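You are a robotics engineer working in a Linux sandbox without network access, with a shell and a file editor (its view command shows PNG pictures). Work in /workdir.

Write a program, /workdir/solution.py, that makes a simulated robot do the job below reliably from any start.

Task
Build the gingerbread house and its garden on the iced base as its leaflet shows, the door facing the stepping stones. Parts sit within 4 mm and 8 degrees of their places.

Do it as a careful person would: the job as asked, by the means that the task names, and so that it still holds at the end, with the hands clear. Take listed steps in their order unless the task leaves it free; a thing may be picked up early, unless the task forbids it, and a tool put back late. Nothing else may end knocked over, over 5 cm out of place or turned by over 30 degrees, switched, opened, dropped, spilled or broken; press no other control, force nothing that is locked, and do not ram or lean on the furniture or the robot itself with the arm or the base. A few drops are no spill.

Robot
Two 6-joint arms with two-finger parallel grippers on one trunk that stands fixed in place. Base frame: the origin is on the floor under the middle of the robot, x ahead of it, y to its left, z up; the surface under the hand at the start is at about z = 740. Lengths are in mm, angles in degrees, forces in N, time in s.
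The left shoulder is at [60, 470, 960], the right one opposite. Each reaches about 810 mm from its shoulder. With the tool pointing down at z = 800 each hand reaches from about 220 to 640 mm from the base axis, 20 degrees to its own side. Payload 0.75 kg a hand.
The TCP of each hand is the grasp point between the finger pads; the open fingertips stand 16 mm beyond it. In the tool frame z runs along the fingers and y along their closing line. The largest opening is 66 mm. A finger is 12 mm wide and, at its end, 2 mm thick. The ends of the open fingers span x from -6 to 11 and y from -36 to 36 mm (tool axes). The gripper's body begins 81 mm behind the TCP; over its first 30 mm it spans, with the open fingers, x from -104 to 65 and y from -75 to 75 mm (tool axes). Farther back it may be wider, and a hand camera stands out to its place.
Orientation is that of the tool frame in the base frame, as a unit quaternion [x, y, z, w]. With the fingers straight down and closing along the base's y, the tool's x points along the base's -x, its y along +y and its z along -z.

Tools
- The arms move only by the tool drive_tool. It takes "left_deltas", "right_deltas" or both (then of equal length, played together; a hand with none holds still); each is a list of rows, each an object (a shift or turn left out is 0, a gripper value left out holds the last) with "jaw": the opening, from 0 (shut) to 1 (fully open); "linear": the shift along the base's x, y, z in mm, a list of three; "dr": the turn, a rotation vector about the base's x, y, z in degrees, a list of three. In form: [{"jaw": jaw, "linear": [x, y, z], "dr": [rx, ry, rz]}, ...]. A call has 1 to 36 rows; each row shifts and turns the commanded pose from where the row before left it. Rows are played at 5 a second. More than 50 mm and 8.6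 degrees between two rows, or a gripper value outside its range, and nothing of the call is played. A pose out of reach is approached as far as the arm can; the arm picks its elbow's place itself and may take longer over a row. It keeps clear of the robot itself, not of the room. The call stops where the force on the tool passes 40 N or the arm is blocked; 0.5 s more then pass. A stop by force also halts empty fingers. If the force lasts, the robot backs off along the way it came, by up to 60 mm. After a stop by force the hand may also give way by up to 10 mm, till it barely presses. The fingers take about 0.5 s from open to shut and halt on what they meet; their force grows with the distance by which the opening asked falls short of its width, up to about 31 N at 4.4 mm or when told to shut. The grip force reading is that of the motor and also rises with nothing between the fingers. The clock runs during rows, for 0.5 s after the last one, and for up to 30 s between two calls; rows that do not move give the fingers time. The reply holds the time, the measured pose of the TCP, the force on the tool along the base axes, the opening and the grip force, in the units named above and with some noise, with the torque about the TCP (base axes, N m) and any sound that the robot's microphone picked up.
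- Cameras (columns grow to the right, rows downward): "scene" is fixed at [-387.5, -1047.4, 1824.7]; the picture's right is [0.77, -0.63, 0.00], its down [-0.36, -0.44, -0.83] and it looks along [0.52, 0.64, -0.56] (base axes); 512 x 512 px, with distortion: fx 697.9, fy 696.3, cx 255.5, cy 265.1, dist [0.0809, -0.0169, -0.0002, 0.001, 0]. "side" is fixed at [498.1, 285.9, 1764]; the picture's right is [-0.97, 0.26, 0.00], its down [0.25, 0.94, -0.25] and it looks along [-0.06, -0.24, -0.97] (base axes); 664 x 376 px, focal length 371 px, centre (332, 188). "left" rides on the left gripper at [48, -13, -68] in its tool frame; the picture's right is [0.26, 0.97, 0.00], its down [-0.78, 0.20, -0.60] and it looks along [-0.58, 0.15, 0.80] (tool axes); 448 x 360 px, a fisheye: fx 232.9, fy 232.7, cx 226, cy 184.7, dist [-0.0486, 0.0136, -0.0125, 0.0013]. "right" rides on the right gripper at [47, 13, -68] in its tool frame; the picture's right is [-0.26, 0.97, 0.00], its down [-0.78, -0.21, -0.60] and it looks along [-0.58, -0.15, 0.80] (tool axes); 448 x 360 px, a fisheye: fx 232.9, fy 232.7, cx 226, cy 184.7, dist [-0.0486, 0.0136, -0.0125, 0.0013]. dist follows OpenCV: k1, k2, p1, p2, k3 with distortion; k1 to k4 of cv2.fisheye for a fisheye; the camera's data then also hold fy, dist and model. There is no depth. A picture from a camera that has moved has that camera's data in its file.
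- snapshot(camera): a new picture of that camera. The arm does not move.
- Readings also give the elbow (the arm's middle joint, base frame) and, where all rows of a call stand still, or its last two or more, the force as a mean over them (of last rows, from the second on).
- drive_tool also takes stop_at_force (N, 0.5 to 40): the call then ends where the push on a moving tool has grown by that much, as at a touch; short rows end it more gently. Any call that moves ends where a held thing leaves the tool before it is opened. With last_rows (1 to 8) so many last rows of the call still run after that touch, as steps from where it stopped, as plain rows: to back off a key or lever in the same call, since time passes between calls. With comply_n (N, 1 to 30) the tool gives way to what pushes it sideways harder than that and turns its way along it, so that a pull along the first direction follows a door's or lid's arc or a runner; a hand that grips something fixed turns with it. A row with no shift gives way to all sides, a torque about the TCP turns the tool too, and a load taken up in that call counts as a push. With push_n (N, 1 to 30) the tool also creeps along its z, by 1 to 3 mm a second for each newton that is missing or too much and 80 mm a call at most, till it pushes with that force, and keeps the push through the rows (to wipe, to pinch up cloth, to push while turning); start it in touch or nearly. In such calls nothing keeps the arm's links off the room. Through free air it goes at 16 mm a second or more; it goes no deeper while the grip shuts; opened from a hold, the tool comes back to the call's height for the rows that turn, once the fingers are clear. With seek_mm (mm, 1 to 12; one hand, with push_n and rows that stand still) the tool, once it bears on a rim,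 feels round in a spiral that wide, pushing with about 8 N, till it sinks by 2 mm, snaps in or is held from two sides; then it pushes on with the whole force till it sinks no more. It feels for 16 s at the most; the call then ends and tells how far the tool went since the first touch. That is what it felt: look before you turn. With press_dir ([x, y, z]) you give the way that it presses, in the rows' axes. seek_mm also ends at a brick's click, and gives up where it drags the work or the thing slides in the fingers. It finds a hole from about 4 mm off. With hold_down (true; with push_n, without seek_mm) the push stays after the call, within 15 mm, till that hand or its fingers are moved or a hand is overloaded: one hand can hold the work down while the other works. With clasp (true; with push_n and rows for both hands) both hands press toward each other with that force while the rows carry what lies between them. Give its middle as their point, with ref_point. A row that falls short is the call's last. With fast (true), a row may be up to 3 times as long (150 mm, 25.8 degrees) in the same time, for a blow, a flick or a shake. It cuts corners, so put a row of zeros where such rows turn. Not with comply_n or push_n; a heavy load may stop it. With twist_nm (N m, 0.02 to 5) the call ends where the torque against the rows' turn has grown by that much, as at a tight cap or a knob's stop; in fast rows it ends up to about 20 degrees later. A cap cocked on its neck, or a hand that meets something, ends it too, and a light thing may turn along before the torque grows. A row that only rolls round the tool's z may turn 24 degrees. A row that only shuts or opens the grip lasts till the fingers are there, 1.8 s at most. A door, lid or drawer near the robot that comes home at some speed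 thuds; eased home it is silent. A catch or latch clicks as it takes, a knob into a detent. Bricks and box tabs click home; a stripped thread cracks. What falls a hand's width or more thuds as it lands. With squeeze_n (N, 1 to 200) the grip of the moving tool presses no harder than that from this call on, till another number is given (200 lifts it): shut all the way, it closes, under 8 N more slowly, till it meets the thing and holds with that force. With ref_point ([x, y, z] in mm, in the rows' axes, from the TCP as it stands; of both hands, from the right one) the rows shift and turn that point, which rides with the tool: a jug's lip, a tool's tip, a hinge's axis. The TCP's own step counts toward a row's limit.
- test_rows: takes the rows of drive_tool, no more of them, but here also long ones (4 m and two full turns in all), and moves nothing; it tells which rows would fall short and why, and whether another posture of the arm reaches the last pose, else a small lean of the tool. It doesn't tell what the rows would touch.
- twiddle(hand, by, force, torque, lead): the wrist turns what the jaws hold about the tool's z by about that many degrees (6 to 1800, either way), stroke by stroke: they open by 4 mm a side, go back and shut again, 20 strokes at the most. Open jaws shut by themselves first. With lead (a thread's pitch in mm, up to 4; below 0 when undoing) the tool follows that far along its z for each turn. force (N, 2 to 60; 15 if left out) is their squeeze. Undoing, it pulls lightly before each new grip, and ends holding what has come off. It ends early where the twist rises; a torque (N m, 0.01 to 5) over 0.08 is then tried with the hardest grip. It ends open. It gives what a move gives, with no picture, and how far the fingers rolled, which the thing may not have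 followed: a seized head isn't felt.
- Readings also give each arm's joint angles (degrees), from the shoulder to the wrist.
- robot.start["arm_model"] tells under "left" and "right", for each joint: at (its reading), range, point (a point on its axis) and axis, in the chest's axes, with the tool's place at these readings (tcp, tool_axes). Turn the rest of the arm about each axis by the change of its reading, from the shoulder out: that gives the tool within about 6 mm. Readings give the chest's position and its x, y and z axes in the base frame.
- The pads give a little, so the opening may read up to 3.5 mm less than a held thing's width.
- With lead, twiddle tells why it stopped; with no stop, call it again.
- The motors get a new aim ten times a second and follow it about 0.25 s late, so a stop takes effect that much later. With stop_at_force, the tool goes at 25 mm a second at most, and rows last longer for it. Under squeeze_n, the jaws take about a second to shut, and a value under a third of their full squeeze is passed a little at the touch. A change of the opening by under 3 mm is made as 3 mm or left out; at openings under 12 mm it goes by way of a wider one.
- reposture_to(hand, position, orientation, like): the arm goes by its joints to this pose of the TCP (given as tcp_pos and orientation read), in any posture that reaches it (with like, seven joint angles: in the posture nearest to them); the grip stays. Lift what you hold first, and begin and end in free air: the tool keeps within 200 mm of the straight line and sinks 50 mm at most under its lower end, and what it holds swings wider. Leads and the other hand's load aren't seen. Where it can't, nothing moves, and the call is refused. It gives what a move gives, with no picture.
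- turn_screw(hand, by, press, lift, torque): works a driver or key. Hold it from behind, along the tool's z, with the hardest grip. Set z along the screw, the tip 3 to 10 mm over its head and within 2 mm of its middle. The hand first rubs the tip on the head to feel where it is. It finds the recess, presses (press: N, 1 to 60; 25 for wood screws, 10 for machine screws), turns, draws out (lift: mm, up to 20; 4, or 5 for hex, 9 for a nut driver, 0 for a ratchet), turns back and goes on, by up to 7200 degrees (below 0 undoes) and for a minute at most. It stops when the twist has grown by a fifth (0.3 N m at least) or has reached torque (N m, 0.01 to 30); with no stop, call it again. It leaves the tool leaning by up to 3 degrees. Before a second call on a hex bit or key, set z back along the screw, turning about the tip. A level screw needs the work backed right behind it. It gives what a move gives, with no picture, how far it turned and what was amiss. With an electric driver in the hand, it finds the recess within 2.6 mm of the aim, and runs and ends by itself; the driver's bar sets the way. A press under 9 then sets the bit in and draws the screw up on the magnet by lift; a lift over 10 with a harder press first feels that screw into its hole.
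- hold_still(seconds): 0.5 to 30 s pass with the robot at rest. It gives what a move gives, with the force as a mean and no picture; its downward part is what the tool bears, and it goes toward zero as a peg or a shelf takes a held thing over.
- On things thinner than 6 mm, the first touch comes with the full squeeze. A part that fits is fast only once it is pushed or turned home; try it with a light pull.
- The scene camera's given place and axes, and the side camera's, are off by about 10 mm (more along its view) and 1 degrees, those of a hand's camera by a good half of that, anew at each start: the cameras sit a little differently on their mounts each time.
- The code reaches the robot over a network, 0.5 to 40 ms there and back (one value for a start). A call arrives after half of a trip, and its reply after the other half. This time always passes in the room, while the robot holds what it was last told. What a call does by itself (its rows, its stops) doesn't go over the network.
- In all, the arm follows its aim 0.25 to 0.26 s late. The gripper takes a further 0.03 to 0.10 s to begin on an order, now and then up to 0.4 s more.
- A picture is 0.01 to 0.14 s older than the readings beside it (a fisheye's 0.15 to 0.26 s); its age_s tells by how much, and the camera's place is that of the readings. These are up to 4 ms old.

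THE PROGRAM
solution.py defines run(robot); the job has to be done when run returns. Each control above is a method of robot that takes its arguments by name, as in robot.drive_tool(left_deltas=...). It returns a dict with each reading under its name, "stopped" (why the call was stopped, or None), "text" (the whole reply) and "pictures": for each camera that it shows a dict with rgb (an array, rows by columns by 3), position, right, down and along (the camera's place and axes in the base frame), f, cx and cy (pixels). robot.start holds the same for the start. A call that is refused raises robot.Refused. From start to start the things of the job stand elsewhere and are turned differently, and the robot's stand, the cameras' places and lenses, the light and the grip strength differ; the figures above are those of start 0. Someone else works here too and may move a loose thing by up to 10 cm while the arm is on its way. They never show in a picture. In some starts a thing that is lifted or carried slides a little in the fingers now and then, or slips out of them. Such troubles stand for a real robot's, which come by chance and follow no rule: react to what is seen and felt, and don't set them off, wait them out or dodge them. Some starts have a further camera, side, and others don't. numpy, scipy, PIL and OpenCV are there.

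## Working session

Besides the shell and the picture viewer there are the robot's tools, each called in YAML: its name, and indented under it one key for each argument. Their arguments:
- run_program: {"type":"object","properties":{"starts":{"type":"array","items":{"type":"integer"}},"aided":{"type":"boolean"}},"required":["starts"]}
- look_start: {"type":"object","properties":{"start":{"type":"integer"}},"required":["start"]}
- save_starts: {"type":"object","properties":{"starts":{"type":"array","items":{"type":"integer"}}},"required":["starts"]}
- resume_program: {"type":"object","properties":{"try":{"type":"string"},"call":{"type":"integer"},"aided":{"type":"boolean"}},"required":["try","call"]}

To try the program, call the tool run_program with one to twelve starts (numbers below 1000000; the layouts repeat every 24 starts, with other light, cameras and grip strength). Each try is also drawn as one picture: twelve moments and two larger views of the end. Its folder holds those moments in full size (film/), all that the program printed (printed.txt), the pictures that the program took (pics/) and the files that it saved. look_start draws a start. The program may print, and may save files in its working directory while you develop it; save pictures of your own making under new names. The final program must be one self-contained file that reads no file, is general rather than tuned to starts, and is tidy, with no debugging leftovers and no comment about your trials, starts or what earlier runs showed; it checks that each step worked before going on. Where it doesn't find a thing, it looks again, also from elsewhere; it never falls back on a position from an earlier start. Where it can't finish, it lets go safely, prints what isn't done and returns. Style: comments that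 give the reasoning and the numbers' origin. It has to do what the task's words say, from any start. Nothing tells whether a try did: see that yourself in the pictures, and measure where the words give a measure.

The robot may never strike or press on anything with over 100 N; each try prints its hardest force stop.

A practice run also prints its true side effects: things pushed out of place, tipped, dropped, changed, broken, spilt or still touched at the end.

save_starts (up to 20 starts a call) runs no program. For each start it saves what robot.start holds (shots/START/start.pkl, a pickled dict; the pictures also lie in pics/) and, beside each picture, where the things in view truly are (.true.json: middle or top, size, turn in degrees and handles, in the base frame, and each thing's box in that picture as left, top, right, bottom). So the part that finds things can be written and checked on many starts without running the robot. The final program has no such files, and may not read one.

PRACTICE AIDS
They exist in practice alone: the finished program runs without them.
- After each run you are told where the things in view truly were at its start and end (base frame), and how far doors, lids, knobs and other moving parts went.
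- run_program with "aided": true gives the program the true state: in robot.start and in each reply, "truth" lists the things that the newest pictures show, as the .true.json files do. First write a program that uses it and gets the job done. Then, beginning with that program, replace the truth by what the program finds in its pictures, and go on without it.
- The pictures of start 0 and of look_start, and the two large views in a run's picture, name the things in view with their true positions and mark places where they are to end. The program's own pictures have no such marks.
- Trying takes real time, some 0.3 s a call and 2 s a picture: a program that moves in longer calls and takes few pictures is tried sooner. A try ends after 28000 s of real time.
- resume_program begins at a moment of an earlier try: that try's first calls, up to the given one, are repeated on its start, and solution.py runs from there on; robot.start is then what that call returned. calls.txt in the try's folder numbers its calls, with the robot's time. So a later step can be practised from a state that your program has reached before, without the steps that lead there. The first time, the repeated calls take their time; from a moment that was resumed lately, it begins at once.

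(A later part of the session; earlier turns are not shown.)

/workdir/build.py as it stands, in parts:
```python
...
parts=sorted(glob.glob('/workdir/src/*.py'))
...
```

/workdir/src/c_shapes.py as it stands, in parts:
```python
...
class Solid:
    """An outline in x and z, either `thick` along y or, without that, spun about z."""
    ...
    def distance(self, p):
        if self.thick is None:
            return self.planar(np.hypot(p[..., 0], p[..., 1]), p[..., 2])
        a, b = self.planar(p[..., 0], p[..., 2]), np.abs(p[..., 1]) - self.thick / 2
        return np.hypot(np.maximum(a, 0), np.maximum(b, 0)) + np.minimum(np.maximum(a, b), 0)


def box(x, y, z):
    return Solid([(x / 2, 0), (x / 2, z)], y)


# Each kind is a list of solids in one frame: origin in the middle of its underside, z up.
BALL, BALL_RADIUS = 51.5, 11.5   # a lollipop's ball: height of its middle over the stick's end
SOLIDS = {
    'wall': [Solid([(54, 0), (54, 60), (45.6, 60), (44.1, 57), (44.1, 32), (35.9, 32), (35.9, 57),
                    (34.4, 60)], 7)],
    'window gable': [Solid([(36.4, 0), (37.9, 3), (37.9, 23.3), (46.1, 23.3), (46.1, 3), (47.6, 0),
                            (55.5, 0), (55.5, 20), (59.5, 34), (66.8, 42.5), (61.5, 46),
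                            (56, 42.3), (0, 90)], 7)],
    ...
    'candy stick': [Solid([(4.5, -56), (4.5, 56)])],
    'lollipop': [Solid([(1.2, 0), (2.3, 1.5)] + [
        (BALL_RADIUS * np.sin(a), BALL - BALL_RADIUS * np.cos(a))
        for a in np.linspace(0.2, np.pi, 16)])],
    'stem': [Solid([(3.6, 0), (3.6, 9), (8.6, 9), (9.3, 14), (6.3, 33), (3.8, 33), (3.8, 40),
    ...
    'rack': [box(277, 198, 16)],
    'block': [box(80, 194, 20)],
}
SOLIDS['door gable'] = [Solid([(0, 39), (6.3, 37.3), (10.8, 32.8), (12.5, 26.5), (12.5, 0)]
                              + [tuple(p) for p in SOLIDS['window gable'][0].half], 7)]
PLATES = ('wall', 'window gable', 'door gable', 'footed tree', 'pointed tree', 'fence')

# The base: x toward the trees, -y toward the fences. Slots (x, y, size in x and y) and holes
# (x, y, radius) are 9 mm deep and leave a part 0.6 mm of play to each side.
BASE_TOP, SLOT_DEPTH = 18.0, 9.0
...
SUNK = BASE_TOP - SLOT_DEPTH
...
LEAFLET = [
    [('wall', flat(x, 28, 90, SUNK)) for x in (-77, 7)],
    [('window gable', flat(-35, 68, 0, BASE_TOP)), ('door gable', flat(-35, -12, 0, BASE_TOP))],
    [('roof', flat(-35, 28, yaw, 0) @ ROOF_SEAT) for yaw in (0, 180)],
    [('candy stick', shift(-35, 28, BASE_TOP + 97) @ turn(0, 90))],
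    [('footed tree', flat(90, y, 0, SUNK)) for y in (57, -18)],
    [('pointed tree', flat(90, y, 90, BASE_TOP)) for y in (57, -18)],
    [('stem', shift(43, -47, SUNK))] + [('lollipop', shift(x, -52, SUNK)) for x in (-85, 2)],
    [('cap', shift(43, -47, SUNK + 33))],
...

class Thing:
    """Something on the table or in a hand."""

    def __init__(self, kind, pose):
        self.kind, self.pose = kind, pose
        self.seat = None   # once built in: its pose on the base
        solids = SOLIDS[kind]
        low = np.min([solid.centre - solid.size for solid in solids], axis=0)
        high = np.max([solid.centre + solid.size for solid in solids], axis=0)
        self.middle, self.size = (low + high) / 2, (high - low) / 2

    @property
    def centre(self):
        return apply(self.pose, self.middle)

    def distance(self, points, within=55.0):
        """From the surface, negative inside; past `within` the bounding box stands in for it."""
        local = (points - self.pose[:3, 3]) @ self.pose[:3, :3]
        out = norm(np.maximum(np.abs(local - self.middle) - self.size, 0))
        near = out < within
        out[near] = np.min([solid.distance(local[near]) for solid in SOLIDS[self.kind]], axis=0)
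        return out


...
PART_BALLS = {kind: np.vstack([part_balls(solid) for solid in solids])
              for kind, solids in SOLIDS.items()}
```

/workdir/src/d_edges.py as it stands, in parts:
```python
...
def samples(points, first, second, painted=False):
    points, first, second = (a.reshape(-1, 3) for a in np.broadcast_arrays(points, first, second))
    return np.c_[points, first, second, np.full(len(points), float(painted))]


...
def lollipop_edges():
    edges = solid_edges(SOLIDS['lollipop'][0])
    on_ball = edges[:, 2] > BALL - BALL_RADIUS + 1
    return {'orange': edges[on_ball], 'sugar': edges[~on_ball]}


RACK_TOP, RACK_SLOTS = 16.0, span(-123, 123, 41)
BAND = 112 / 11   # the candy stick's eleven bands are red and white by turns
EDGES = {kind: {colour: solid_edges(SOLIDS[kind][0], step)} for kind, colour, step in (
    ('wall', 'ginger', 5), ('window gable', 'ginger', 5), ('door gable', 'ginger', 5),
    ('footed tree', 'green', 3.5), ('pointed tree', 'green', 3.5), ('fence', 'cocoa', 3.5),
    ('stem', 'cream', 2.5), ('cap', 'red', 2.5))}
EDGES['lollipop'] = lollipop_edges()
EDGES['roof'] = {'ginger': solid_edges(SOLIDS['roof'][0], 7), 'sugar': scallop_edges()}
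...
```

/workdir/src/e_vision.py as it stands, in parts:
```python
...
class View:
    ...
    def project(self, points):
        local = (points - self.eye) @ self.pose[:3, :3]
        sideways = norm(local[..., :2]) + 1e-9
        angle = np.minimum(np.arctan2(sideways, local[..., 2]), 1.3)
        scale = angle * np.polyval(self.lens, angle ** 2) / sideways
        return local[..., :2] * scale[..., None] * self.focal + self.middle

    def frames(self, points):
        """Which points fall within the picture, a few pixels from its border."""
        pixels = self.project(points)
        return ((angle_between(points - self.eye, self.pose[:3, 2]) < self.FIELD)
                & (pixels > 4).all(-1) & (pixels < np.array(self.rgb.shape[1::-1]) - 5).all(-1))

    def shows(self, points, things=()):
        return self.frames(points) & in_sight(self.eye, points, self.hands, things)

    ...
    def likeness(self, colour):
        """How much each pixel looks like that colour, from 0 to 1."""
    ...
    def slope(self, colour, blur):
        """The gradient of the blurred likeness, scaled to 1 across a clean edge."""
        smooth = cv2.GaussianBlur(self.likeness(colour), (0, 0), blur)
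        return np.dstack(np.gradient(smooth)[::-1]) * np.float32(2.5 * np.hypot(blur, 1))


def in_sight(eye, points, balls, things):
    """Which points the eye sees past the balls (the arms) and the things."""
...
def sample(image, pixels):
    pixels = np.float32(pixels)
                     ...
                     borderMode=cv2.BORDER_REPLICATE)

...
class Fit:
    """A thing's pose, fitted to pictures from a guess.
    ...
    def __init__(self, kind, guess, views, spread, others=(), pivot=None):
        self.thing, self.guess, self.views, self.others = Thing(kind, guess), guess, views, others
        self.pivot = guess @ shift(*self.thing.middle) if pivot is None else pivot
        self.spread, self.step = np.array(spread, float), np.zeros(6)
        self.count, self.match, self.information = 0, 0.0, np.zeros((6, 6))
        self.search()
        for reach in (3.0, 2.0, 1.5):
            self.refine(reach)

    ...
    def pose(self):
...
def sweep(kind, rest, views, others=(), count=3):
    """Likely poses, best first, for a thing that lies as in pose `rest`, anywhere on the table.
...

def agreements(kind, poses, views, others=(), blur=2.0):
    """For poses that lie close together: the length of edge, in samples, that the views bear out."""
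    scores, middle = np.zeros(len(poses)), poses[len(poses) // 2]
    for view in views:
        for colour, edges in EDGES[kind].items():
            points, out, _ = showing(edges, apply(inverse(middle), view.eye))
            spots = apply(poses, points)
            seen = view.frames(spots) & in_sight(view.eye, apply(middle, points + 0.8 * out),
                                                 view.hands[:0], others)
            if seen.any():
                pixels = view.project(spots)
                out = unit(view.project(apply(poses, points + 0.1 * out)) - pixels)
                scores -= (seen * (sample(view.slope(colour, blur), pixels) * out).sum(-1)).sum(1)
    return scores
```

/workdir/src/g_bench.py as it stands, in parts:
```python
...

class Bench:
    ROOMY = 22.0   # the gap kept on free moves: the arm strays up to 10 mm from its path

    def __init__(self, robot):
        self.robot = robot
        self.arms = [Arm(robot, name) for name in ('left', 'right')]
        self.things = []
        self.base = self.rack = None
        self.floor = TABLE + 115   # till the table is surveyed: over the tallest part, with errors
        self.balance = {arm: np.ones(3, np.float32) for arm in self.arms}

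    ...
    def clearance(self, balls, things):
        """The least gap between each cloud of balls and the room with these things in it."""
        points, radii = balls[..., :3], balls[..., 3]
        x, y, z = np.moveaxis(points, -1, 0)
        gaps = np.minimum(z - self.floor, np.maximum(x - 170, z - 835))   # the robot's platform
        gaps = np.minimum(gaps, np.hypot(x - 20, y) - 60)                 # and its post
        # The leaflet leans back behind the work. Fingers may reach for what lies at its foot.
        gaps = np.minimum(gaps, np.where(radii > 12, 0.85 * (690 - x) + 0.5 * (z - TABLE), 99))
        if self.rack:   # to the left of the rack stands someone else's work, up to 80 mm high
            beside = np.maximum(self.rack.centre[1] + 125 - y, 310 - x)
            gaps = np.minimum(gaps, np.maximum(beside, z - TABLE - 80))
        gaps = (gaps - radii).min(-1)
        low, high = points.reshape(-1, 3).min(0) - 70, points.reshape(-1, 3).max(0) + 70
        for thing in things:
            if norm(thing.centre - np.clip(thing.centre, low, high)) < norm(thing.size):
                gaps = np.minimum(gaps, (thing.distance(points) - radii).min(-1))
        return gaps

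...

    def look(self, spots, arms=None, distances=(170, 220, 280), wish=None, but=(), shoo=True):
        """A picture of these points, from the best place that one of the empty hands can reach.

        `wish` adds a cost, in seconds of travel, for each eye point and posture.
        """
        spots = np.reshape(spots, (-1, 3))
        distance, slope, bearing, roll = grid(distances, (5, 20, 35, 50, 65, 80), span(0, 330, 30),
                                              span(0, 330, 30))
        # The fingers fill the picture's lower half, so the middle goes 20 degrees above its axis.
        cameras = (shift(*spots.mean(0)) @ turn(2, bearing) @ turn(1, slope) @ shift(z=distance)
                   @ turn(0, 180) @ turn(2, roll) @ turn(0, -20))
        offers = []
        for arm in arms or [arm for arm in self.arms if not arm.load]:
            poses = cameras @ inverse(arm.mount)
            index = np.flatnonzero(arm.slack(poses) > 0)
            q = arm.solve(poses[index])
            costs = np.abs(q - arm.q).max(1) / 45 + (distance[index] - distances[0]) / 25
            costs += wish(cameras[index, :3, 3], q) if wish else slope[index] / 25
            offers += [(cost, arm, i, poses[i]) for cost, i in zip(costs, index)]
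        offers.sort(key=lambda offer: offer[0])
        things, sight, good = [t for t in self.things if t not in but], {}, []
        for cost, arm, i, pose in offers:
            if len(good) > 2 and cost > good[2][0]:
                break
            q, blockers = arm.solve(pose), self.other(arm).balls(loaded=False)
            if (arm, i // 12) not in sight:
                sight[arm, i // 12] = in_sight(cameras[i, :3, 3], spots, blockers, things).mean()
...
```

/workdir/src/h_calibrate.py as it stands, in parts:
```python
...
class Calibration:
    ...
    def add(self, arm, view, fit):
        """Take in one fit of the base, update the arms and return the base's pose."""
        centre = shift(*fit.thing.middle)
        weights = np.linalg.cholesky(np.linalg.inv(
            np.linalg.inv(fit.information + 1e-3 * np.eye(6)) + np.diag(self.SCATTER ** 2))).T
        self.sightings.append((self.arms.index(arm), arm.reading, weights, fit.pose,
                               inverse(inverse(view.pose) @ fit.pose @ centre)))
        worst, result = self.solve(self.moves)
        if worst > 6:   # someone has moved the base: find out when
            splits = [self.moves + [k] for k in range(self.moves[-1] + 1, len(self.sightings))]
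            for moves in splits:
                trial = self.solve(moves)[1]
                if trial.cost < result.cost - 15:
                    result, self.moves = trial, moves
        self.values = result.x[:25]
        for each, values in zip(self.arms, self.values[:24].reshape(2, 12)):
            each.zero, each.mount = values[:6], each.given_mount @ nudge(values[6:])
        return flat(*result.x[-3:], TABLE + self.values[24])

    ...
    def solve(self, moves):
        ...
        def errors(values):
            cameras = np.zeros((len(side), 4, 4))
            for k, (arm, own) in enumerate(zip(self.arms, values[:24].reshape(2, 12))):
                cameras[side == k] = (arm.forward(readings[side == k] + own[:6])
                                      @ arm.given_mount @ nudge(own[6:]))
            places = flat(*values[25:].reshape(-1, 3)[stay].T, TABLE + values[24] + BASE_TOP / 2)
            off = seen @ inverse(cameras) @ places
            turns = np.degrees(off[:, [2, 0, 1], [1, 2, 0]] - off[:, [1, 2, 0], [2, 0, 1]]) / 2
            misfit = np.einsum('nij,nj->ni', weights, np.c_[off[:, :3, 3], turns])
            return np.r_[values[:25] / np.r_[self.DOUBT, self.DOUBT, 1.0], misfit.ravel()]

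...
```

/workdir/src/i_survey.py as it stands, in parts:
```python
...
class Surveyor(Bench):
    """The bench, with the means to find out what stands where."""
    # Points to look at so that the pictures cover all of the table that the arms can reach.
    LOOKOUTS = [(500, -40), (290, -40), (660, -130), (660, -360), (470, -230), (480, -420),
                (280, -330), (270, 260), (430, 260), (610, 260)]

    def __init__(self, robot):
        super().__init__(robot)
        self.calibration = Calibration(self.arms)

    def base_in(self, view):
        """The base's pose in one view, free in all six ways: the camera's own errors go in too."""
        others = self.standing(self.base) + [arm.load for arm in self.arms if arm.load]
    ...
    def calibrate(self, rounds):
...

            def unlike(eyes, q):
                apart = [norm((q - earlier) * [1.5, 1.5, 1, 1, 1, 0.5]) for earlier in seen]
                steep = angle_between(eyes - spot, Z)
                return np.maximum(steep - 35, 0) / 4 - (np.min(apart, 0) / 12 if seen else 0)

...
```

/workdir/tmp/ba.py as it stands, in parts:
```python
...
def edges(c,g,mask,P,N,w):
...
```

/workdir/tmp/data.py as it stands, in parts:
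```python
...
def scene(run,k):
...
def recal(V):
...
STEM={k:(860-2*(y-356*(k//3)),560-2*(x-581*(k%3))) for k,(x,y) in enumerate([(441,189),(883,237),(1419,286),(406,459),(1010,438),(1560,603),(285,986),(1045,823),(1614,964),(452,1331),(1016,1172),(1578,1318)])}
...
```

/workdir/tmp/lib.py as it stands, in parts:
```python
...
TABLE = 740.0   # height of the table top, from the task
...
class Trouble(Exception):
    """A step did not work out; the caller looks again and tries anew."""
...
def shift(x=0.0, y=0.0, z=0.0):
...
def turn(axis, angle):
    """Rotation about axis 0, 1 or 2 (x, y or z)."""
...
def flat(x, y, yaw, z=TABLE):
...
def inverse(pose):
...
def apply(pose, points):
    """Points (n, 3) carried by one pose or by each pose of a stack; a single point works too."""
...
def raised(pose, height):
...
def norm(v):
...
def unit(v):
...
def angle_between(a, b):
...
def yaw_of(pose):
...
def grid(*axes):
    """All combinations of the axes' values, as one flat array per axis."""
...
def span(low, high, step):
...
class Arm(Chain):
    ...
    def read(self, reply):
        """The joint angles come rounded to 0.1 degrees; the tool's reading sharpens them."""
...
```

View /workdir/tmp/a.png

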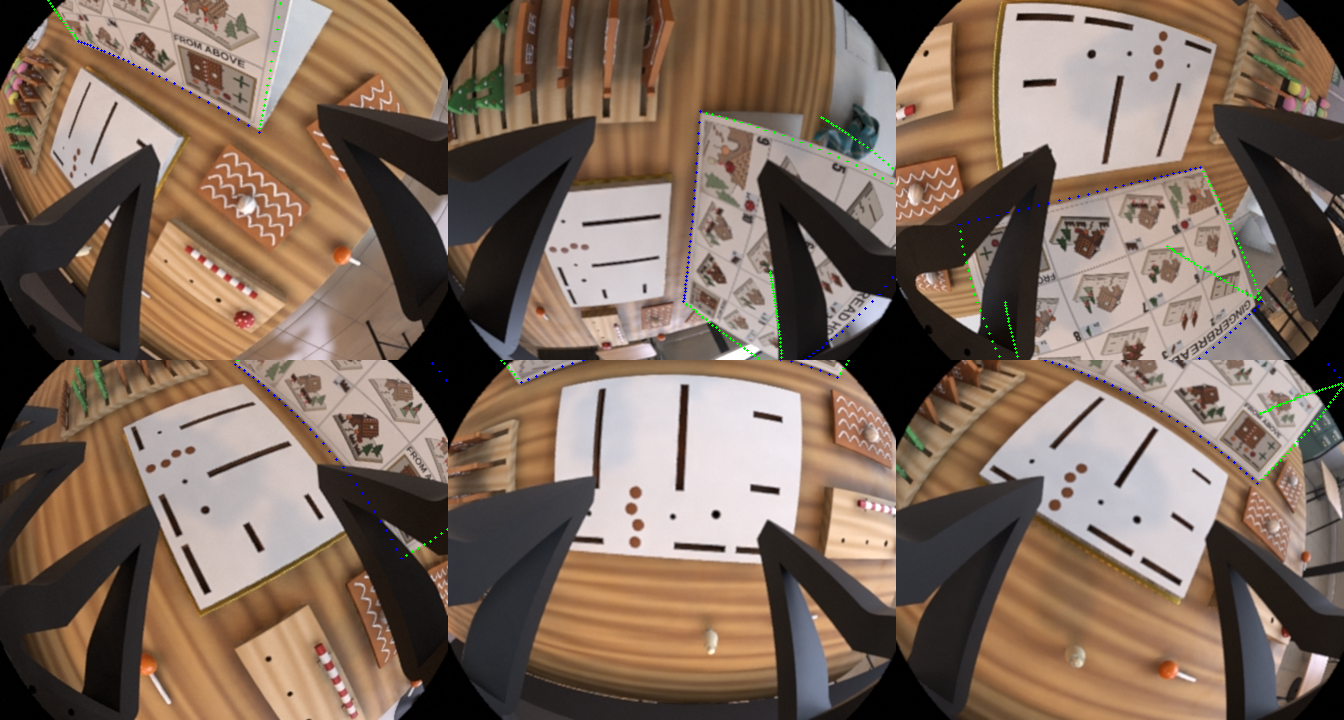

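```bash
cd /workdir; python3 - <<'EOF'
import re
def sub(p,a,b,n=1):
    s=open(p).read(); assert a in s,(p,a); open(p,'w').write(s.replace(a,b) if n==0 else s.replace(a,b,n))
p='src/c_shapes.py'
sub(p,"""# Each kind is a list of solids in one frame: origin in the middle of its underside, z up.
BALL, BALL_RADIUS = 51.5, 11.5   # a lollipop's ball: height of its middle over the stick's end
""","""# Each kind is a list of solids in one frame: z up, the origin in the middle of its underside
# (a lollipop's in its ball, the candy stick's halfway along).
BALL, BALL_RADIUS = 51.5, 11.5   # a lollipop's ball: height of its middle over the stick's end
""")
sub(p,"""[Solid([(1.2, 0), (2.3, 1.5)] + [
        (BALL_RADIUS * np.sin(a), BALL - BALL_RADIUS * np.cos(a))
        for a in np.linspace(0.2, np.pi, 16)])],""","""[Solid([(1.2, -BALL), (2.3, 1.5 - BALL)] + [
        (BALL_RADIUS * np.sin(a), -BALL_RADIUS * np.cos(a)) for a in np.linspace(0.2, np.pi, 16)])],""")
sub(p,"""    'block': [box(80, 194, 20)],
""","""    'block': [box(80, 194, 20)],
    'leaflet': [Solid([(125, 0), (0, 270)], 420)],   # an A3 card that leans back on its stand
""")
sub(p,"[('stem', shift(43, -47, SUNK))] + [('lollipop', shift(x, -52, SUNK)) for x in (-85, 2)],","[('stem', shift(43, -47, SUNK))] + [('lollipop', shift(x, -52, SUNK + BALL)) for x in (-85, 2)],")
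sub(p,"""

class Thing:""","""
# The ways in which a loose part lies on a level top, as its pose over that top.
RESTS = {kind: [shift(z=SOLIDS[kind][0].thick / 2) @ turn(0, 90)] for kind in PLATES}
RESTS.update({'roof': [shift()], 'candy stick': [shift(z=4.5) @ turn(0, 90)],
              'lollipop': [shift(z=BALL_RADIUS) @ turn(0, 79.4)],
              'stem': [shift(), shift(z=9.2) @ turn(0, 99) @ shift(z=-14)],
              'cap': [shift(), shift(z=13) @ turn(0, 180)]})


class Thing:""")
p='src/d_edges.py'
sub(p,"on_ball = edges[:, 2] > BALL - BALL_RADIUS + 1","on_ball = edges[:, 2] > 1 - BALL_RADIUS")
sub(p,"""RACK_TOP, RACK_SLOTS =""","""def dot_edges(height):
    \"\"\"The round sweet on both faces of a gable, which tells the two gables apart.\"\"\"
    out = apply(turn(1, span(0, 345, 15)), X)
    return np.vstack([samples(5.3 * out + height * Z + 4.2 * side, side, out, True)
                      for side in (Y, -Y)])


def leaflet_edges():
    \"\"\"The card's foot and the lower half of its two sides.\"\"\"
    face, slant = unit(np.array([-270.0, 0, 125])), unit(np.array([125.0, 0, 270]))
    sides = [samples(span(5, 150, 10)[:, None] * slant - 125 * X + 210 * out, face, out, True)
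             for out in (Y, -Y)]
    return np.vstack([samples(span(-200, 200, 20)[:, None] * Y - 125 * X + Z, face, -slant, True),
                      *sides])


RACK_TOP, RACK_SLOTS =""")
sub(p,"""EDGES['lollipop'] = """,""" EDGES['window gable']['green'], EDGES['door gable']['red'] = dot_edges(62), dot_edges(59)
EDGES['leaflet'] = {'sugar': leaflet_edges()}
EDGES['lollipop'] = """.lstrip())
p='src/e_vision.py'
sub(p,"self.pivot = guess @ shift(*self.thing.middle) if pivot is None else pivot","self.pivot = guess if pivot is None else pivot")
sub(p,"""        smooth = cv2.GaussianBlur(self.likeness(colour), (0, 0), blur)
        return np.dstack(np.gradient(smooth)[::-1]) * np.float32(2.5 * np.hypot(blur, 1))""","""        smooth = cv2.GaussianBlur(self.likeness(colour), (0, 0), blur)
        return cv2.merge([cv2.Sobel(smooth, -1, k, 1 - k, ksize=1, scale=1.25 * np.hypot(blur, 1))
                          for k in (1, 0)])""")
sub(p,"""def agreements(kind, poses, views, others=(), blur=2.0):
    \"\"\"For poses that lie close together: the length of edge, in samples, that the views bear out.\"\"\"""","""def agreements(kind, poses, views, blur):
    \"\"\"For poses that are turned much alike: how many edge samples the views bear out.\"\"\"""")
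sub(p,"""            spots = apply(poses, points)
            seen = view.frames(spots) & in_sight(view.eye, apply(middle, points + 0.8 * out),
                                                 view.hands[:0], others)
            if seen.any():
                pixels = view.project(spots)
                out = unit(view.project(apply(poses, points + 0.1 * out)) - pixels)
                scores -= (seen * (sample(view.slope(colour, blur), pixels) * out).sum(-1)).sum(1)
""","""            spots = apply(poses, points)
            seen = view.frames(spots)
            if seen.any():
                pixels = view.project(spots)
                out = unit(view.project(apply(poses, points + 0.1 * out)) - pixels)
                scores -= (seen * (sample(view.slope(colour, blur), pixels) * out).sum(-1)).sum(1)
""")
p='src/h_calibrate.py'
sub(p,"""        centre = shift(*fit.thing.middle)
""","")
sub(p,"inverse(inverse(view.pose) @ fit.pose @ centre)))","inverse(fit.pose) @ view.pose))")
sub(p,"TABLE + values[24] + BASE_TOP / 2)","TABLE + values[24])")
p='src/g_bench.py'
sub(p,"""        # The leaflet leans back behind the work. Fingers may reach for what lies at its foot.
        gaps = np.minimum(gaps, np.where(radii > 12, 0.85 * (690 - x) + 0.5 * (z - TABLE), 99))
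        if self.rack:   # to the left of the rack stands someone else's work, up to 80 mm high
            beside = np.maximum(self.rack.centre[1] + 125 - y, 310 - x)
            gaps = np.minimum(gaps, np.maximum(beside, z - TABLE - 80))
""","""        gaps = np.minimum(gaps, 0.9 * (self.far_end - x) + 0.42 * (z - TABLE))
        # To the left of the rack stands someone else's work, up to 80 mm high.
        beside = np.maximum(self.left_end - y, 310 - x)
        gaps = np.minimum(gaps, np.maximum(beside, z - TABLE - 80))
""")
sub(p,"""        self.floor = TABLE + 115   # till the table is surveyed: over the tallest part, with errors
""","""        # Till the table is surveyed: keep over the tallest part, and short of a leaning leaflet.
        self.floor, self.far_end, self.left_end = TABLE + 115, 650.0, np.inf
""")
sub(p,"so the middle goes 20 degrees above its axis","so the middle goes 16 degrees above its axis")
sub(p,"@ turn(0, -20))","@ turn(0, -16))")
sub(p,"""            costs += wish(cameras[index, :3, 3], q) if wish else slope[index] / 25
""","""            costs += wish(unit(cameras[index, :3, 3] - spots.mean(0)), q)
""")
sub(p,"wish=None, but=()","wish=from_side(Z), but=()")
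sub(p,"""        `wish` adds a cost, in seconds of travel, for each eye point and posture.""","""        `wish` adds a cost, in seconds of travel, for each way to the eye and its posture.""")
sub(p,"""class Bench:""","""def from_side(way, weight=0.06):
    \"\"\"A wish for Bench.look: to be seen from that direction.\"\"\"
    return lambda ways, _: weight * angle_between(ways, way)


class Bench:""")
p='src/i_survey.py'
sub(p,"""            def unlike(eyes, q):""","""            def unlike(ways, q):""")
sub(p,"angle_between(eyes - spot, Z)","angle_between(ways, Z)")
sub(p,"""(280, -330), (270, 260), (430, 260), (610, 260)]""","""(280, -330), (280, 180), (430, 290), (610, 270)]""")
s=open(p).read()
s+='''
    def fit(self, kind, guess, views, but=(), loose=1.0):
        """Fit a thing that rests on something: it slides and turns more than it tips or rises."""
        pivot, spread = shift(*Thing(kind, guess).centre), [3, 3, 1, 1.5, 1.5, 3]
        if kind in PLATES and guess[2, 2] > 0.9:   # in a slot
            pivot, spread = guess, [3, 1, 0.7, 3, 1, 1.5]
        elif kind == 'lollipop':
            pivot, spread = shift(*guess[:3, 3]), [3, 3, 2, 6, 6, 6]
        elif kind not in RESTS:
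            spread = [3, 3, 0.2, 0.03, 0.03, 2]
        others = [thing for thing in self.things if thing not in but]
        return Fit(kind, guess, views, loose * np.array(spread), others, pivot)

    def survey(self):
        """Find the kit's holders and all its parts."""
        views = [self.look([*spot, TABLE + 20], distances=(260, 300, 340))
                 for spot in self.LOOKOUTS]
        guesses = flat(*grid(span(730, 930, 4), span(-150, 250, 4)), 0)   # it faces the robot
        self.add('leaflet', guesses[[agreements('leaflet', guesses, views, 3).argmax()]], views)
        self.add('block', sweep('block', flat(0, 0, 0), views, self.things), views)
        rough = sweep('rack', flat(0, 0, 0), views, self.things, 1)[0]
        inward = rough[:3, 0] * -np.sign(rough[0, 0])
        views += [self.look(rough[:3, 3] - depth * inward + 50 * Z, distances=(200, 240, 280),
                            wish=from_side(Z + lean * inward, 0.2))
                  for depth, lean in ((-100, 0.6), (-60, -0.4), (20, 0.6), (100, 0.6))]
        # One slot looks like the next, so only the rack's ends tell where its middle is.
        self.rack = self.add('rack', rough @ shift(span(-82, 82, 41)), views[-4:])
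        self.far_end, self.left_end = np.inf, self.rack.centre[1] + 125
        for kind, _ in sorted(sum(LEAFLET, []), key=lambda part: part[0] not in PLATES):
            self.things.append(Thing(kind, self.search(kind, views)))
        self.floor = TABLE

    def add(self, kind, guesses, views):
        fit = max((self.fit(kind, guess, views) for guess in guesses), key=lambda fit: fit.match)
        self.things.append(Thing(kind, fit.pose))
        return self.things[-1]

    def guesses(self, kind, views):
        """Batches of poses at which a part may be, the likeliest ways of lying first."""
        if kind in PLATES:
            room = 100 - SOLIDS[kind][0].size[0]
            places, leans = grid(span(-room, room, 2.5), (-6, 0, 6))
            slots = self.rack.pose @ flat(RACK_SLOTS[:, None], places, 90, 5) @ turn(0, leans)
            near = sorted(views, key=lambda view: norm(view.eye - self.rack.centre))[:5]
            scores, batch = np.array([agreements(kind, poses, near, 2) for poses in slots]), []
            for _ in range(7):
                slot, best = np.unravel_index(scores.argmax(), scores.shape)
                scores[slot, np.abs(places - places[best]) < 30] = -np.inf
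                batch.append(slots[slot, best])
            yield batch
        # On the table, or on top of the base, the rack or the block.
        for level in (0, 19) if kind not in ('cap', 'candy stick') else (19, 0):
            for rest in RESTS[kind]:
                yield sweep(kind, raised(rest, TABLE + level), views, self.things, 4)
        if kind == 'lollipop':   # leaning in the block's hole or over an edge: go by its ball
            for height in (48, BALL_RADIUS, 30):
                for ball in sweep(kind, shift(z=TABLE + height), views, self.things, 2):
                    yaw, lean = grid(span(0, 330, 30), (25, 55, 80) if height > 15 else [75])
                    yield ball @ turn(2, yaw) @ turn(0, lean)

    def search(self, kind, views):
        """The pose of a part of this kind that is not among the known things."""
        for batch in self.guesses(kind, views):
            fits = []
            for guess in batch:
                centre = Thing(kind, guess).centre
                near = [view for view in sorted(views, key=lambda view: norm(view.eye - centre))
                        if view.frames(centre[None])[0]][:4]
                fits.append(self.fit(kind, guess, near))
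            for fit in sorted(fits, key=lambda fit: -fit.match)[:3]:
                if fit.match > 0.3 and fit.count > 25 and self.vacant(kind, fit.pose):
                    fit = self.confirm(kind, fit)
                    if fit:
                        return fit.pose
        raise Trouble(f'a {kind} was not found')

    def vacant(self, kind, pose):
        """Whether a part can be there without passing through a known one."""
        points = apply(pose, PART_BALLS[kind][:, :3])
        return all((thing.distance(points) < 1.0).mean() < 0.25 for thing in self.things
                   if thing.kind not in ('rack', 'block', 'base'))

    def confirm(self, kind, fit):
        """Bear a fit out by a close look, and against the kind that looks most like it."""
        if kind not in PLATES or fit.match < 0.5:
            try:
                views = [self.look(Thing(kind, fit.pose).centre)]
            except Trouble:
                return None
            fit = self.fit(kind, fit.pose, views + fit.views[:1])
        rival = self.fit(TWINS[kind], fit.pose, fit.views).match if kind in TWINS else 0
        return fit if fit.match > max(rival, 0.45) else None
'''
open(p,'w').write(s)
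sub('src/c_shapes.py',"""'pointed tree', 'fence')
""","""'pointed tree', 'fence')
TWINS = {'window gable': 'door gable', 'door gable': 'window gable',
         'footed tree': 'pointed tree', 'pointed tree': 'footed tree'}
""")
EOF
python3 build.py; cd tmp; sed -i 's/th.pose=G@flat(\*t\[.centre.\]\[:2\],t\[.yaw.\],t\[.centre.\]\[2\])@shift(\*-th.middle)/&/' data.py; cat > d5.py <<'EOF'
from data import *
import sys
class Off(Surveyor):
    def __init__(s,V,base):
        s.V=V; s.things=[base]; s.base=base; s.rack=None; s.arms=[]; s.n=0
    def look(s,spot,**k):
        s.n+=1
        if s.n<=10: return s.V[-11+s.n]
        W=[v for v in sorted(s.V,key=lambda v:norm(v.eye-spot)) if v.shows(np.array([spot]))[0]]
        if not W: raise Trouble
        return W[0]
    def confirm(s,kind,fit):
        r=Surveyor.confirm(s,kind,fit)
        if not r: print('[no %s %.0f,%.0f %.2f]'%(kind[:6],*fit.pose[:2,3],fit.match),end='')
        else: s.m=r.match
        return r
    def search(s,kind,views):
        try: p=Surveyor.search(s,kind,views)
        except Trouble: print('MISSING',kind,end=' | '); return shift(0,0,0)
        c=Thing(kind,p).centre
        d=norm(c[:2]-STEM[k]) if kind=='stem' else min([norm((t.centre-c)) for t in T if t.kind==kind],default=0)
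        print('%s %.0f%s'%(kind[:4],100*s.m,' OFF%.0f'%d if d>10 else ''),end='|'); return p
for k in map(int,sys.argv[1:]):
    V,T,G=scene('020',k); recal(V); t0=time.time(); b=Off(V,T[0]); print(k,end=': '); b.survey()
    w=sorted([t for t in T if t.kind=='wall'],key=lambda t:t.pose[0,3])[0]
    print('\n  ',[(t.kind,np.r_[t.pose[:2,3],yaw_of(t.pose)].round()) for t in b.things[1:3]],(b.rack.centre-w.centre)[:2],round(time.time()-t0))
EOF
python3 d5.py 0 1 2 3 4 5 > o1.txt & python3 d5.py 6 7 8 9 10 11 > o2.txt; wait; cat o1.txt o2.txt
```

```text
0: wall 78|wall 72|wind 73|[no door g 583,326 0.61]MISSING door gable | [no footed 417,357 0.73]foot 72|[no footed 417,357 0.73]foot 64|poin 79|poin 76|fenc 67 OFF249|[no fence 436,476 0.42][no fence 453,476 0.33]fenc 55 OFF211|[no fence 436,476 0.42][no fence 453,476 0.33][no fence 445,464 0.32]MISSING fence | roof 94|roof 93|cand 91|stem 60 OFF233|loll 80|[no lollip 684,-320 0.47][no lollip 677,-320 0.41][no lollip 687,-318 0.40][no lollip 532,444 0.48][no lollip 685,-319 0.40][no lollip 678,-316 0.36][no lollip 686,-310 0.31]MISSING lollipop | cap 90|
   [('leaflet', array([814.,  20.,  -2.])), ('block', array([ 400., -180., -179.]))] [-1.12 -0.89] 99
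1: wall 85|wall 83|wind 81|door 71|foot 74|[no footed 407,269 0.70]foot 63|poin 74|poin 68|fenc 62|fenc 57|fenc 52 OFF202|roof 88|roof 84|cand 69|stem 73 OFF557|loll 73|loll 88|cap 100|
   [('leaflet', array([842.,  51.,   1.])), ('block', array([ 483.,  314., -180.]))] [0.65 1.37] 44
2: wall 68|wall 66|wind 78|[no door g 582,321 0.57]MISSING door gable | [no footed 416,359 0.83]foot 75|[no footed 416,359 0.83][no footed 417,342 0.65]MISSING footed tree | poin 86|poin 69|fenc 55 OFF151|[no fence 448,571 0.39][no fence 550,504 0.36][no fence 436,462 0.48][no fence 479,345 0.37]MISSING fence | [no fence 448,571 0.39][no fence 550,504 0.36][no fence 436,462 0.48][no fence 479,345 0.37]MISSING fence | roof 79|roof 88|cand 94|[no stem 712,250 0.38][no stem 160,-518 0.35][no stem 627,-561 0.35][no stem 181,-512 0.35][no stem 286,51 0.32]MISSING stem | loll 93|loll 87|cap 94|
   [('leaflet', array([841.,  40.,   0.])), ('block', array([ 442., -241., -176.]))] [-2.53 -1.21] 65
3: wall 77|wall 75|wind 75|door 61|[no footed 426,366 0.79]foot 75|[no footed 426,366 0.79][no footed 425,352 0.72]MISSING footed tree | poin 76 OFF44|poin 75|fenc 60|fenc 61 OFF234|fenc 48 OFF183|roof 92|roof 89|cand 89|[no stem 466,233 0.38][no stem 460,339 0.38][no stem 375,224 0.42]MISSING stem | loll 87|loll 96|cap 88|
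   [('leaflet', array([843., 136.,   1.])), ('block', array([ 459.,  322., -178.]))] [-2.41 -0.24] 56
4: wall 82|wall 82|wind 79|door 48 OFF51|foot 60|foot 60|poin 74|poin 71|fenc 63|fenc 61|[no fence 440,478 0.42][no fence 459,477 0.39][no fence 166,307 0.37][no fence 622,370 0.31]MISSING fence | roof 86|roof 84|cand 79|[no stem 177,-347 0.32]MISSING stem | loll 100|loll 92|cap 82|
   [('leaflet', array([841.,  43.,   0.])), ('block', array([459., 307.,   9.]))] [-1.59 -1.04] 49
5: wall 84|wall 71|wind 72|[no door g 612,369 0.65]MISSING door gable | [no footed 406,320 0.68]foot 67|[no footed 406,320 0.68]foot 63|poin 83|poin 63|[no fence 558,554 0.42][no fence 666,419 0.40][no fence 632,442 0.33][no fence 631,420 0.49]MISSING fence | [no fence 558,554 0.42][no fence 666,419 0.40][no fence 632,442 0.33][no fence 631,420 0.49]MISSING fence | [no fence 558,554 0.42][no fence 666,419 0.40][no fence 632,442 0.33][no fence 631,420 0.49]MISSING fence | roof 76|roof 84|cand 95|[no stem 844,329 0.50][no stem 711,154 0.35][no stem 697,-252 0.48][no stem 696,-252 0.36]MISSING stem | loll 97|loll 83|cap 81|
   [('leaflet', array([843., 115.,   0.])), ('block', array([509., 308.,  91.]))] [ 0.85 -1.07] 66
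6: wall 86|wall 79|wind 68 OFF44|[no door g 541,342 0.57][no door g 539,307 0.31]MISSING door gable | foot 71|[no footed 373,306 0.55][no footed 388,386 0.41]MISSING footed tree | poin 71|poin 62 OFF129|[no fence 314,489 0.47]fenc 56 OFF21|fenc 52 OFF208|fenc 50 OFF263|roof 87|roof 89|cand 90|[no stem 880,-296 0.44][no stem 760,-257 0.42]stem 57 OFF364|loll 81|loll 47 OFF278|cap 88|
   [('leaflet', array([777.,  37.,   0.])), ('block', array([ 456., -234.,  179.]))] [3.05 0.05] 111
7: wall 69|wall 61|wind 62|door 57|[no footed 518,325 0.78]foot 62|[no footed 518,325 0.78]foot 59|poin 87|poin 65|[no fence 488,429 0.37][no fence 622,323 0.41][no fence 655,375 0.37][no fence 677,236 0.36]MISSING fence | [no fence 488,429 0.37][no fence 622,323 0.41][no fence 655,375 0.37][no fence 677,236 0.36]MISSING fence | [no fence 488,429 0.37][no fence 622,323 0.41][no fence 655,375 0.37][no fence 677,236 0.36]MISSING fence | roof 96|roof 94|cand 91|[no stem 500,332 0.45][no stem 493,325 0.39]stem 52 OFF565|loll 93|loll 96|cap 88|
   [('leaflet', array([889., -49.,   1.])), ('block', array([ 562.,  288., -171.]))] [1.14 0.68] 57
8: wall 76|wall 72|wind 54|door 54|foot 66|foot 53|poin 67|poin 66|fenc 56|[no fence 531,372 0.36][no fence 556,438 0.31][no fence 533,365 0.37]MISSING fence | [no fence 531,372 0.36][no fence 556,438 0.31][no fence 533,365 0.37]MISSING fence | roof 80|roof 86|cand 91|stem 65 OFF694|loll 87|loll 90|cap 92|
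   [('leaflet', array([830., -36.,   2.])), ('block', array([ 443., -337.,    1.]))] [ 2.67 -0.68] 47
9: wall 96|wall 72|wind 66|door 63|[no footed 451,261 0.52][no footed 494,173 0.50][no footed 453,176 0.49][no footed 506,533 0.34][no footed 556,520 0.30]MISSING footed tree | [no footed 451,261 0.52][no footed 494,173 0.50][no footed 453,176 0.49][no footed 506,533 0.34][no footed 556,520 0.30]MISSING footed tree | poin 74|poin 56|fenc 75|fenc 70 OFF19|[no fence 443,423 0.40][no fence 418,561 0.33][no fence 496,576 0.32]MISSING fence | roof 93|roof 88|cand 90|stem 52 OFF919|loll 82|loll 86|cap 87|
   [('leaflet', array([842., -17.,  -1.])), ('block', array([495., 219.,   1.]))] [-1.45  1.43] 55
10: wall 82|wall 66|wind 64|door 51|[no footed 406,174 0.75]foot 70|[no footed 406,174 0.75][no footed 408,198 0.59]MISSING footed tree | poin 91|MISSING pointed tree | fenc 84|fenc 65|[no fence 532,378 0.39][no fence 417,477 0.39]fenc 48 OFF243|roof 71|roof 80|cand 51|stem 55 OFF152|loll 81|loll 84|cap 87|
   [('leaflet', array([842., -65.,   0.])), ('block', array([ 409., -333.,   21.]))] [0.96 1.24] 54
11: wall 68|wall 62|wind 76|door 63|foot 74|[no footed 413,312 0.69]foot 60|poin 82|MISSING pointed tree | fenc 47 OFF241|[no fence 442,475 0.40][no fence 442,535 0.37]MISSING fence | [no fence 442,475 0.40][no fence 442,535 0.37]MISSING fence | roof 85|roof 82|cand 91|[no stem 718,250 0.44][no stem 718,250 0.43][no stem 742,238 0.42]MISSING stem | loll 87|loll 93|cap 87|
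   [('leaflet', array([848.,  39.,  -0.])), ('block', array([ 463., -233.,  179.]))] [-4.07  0.08] 54
```

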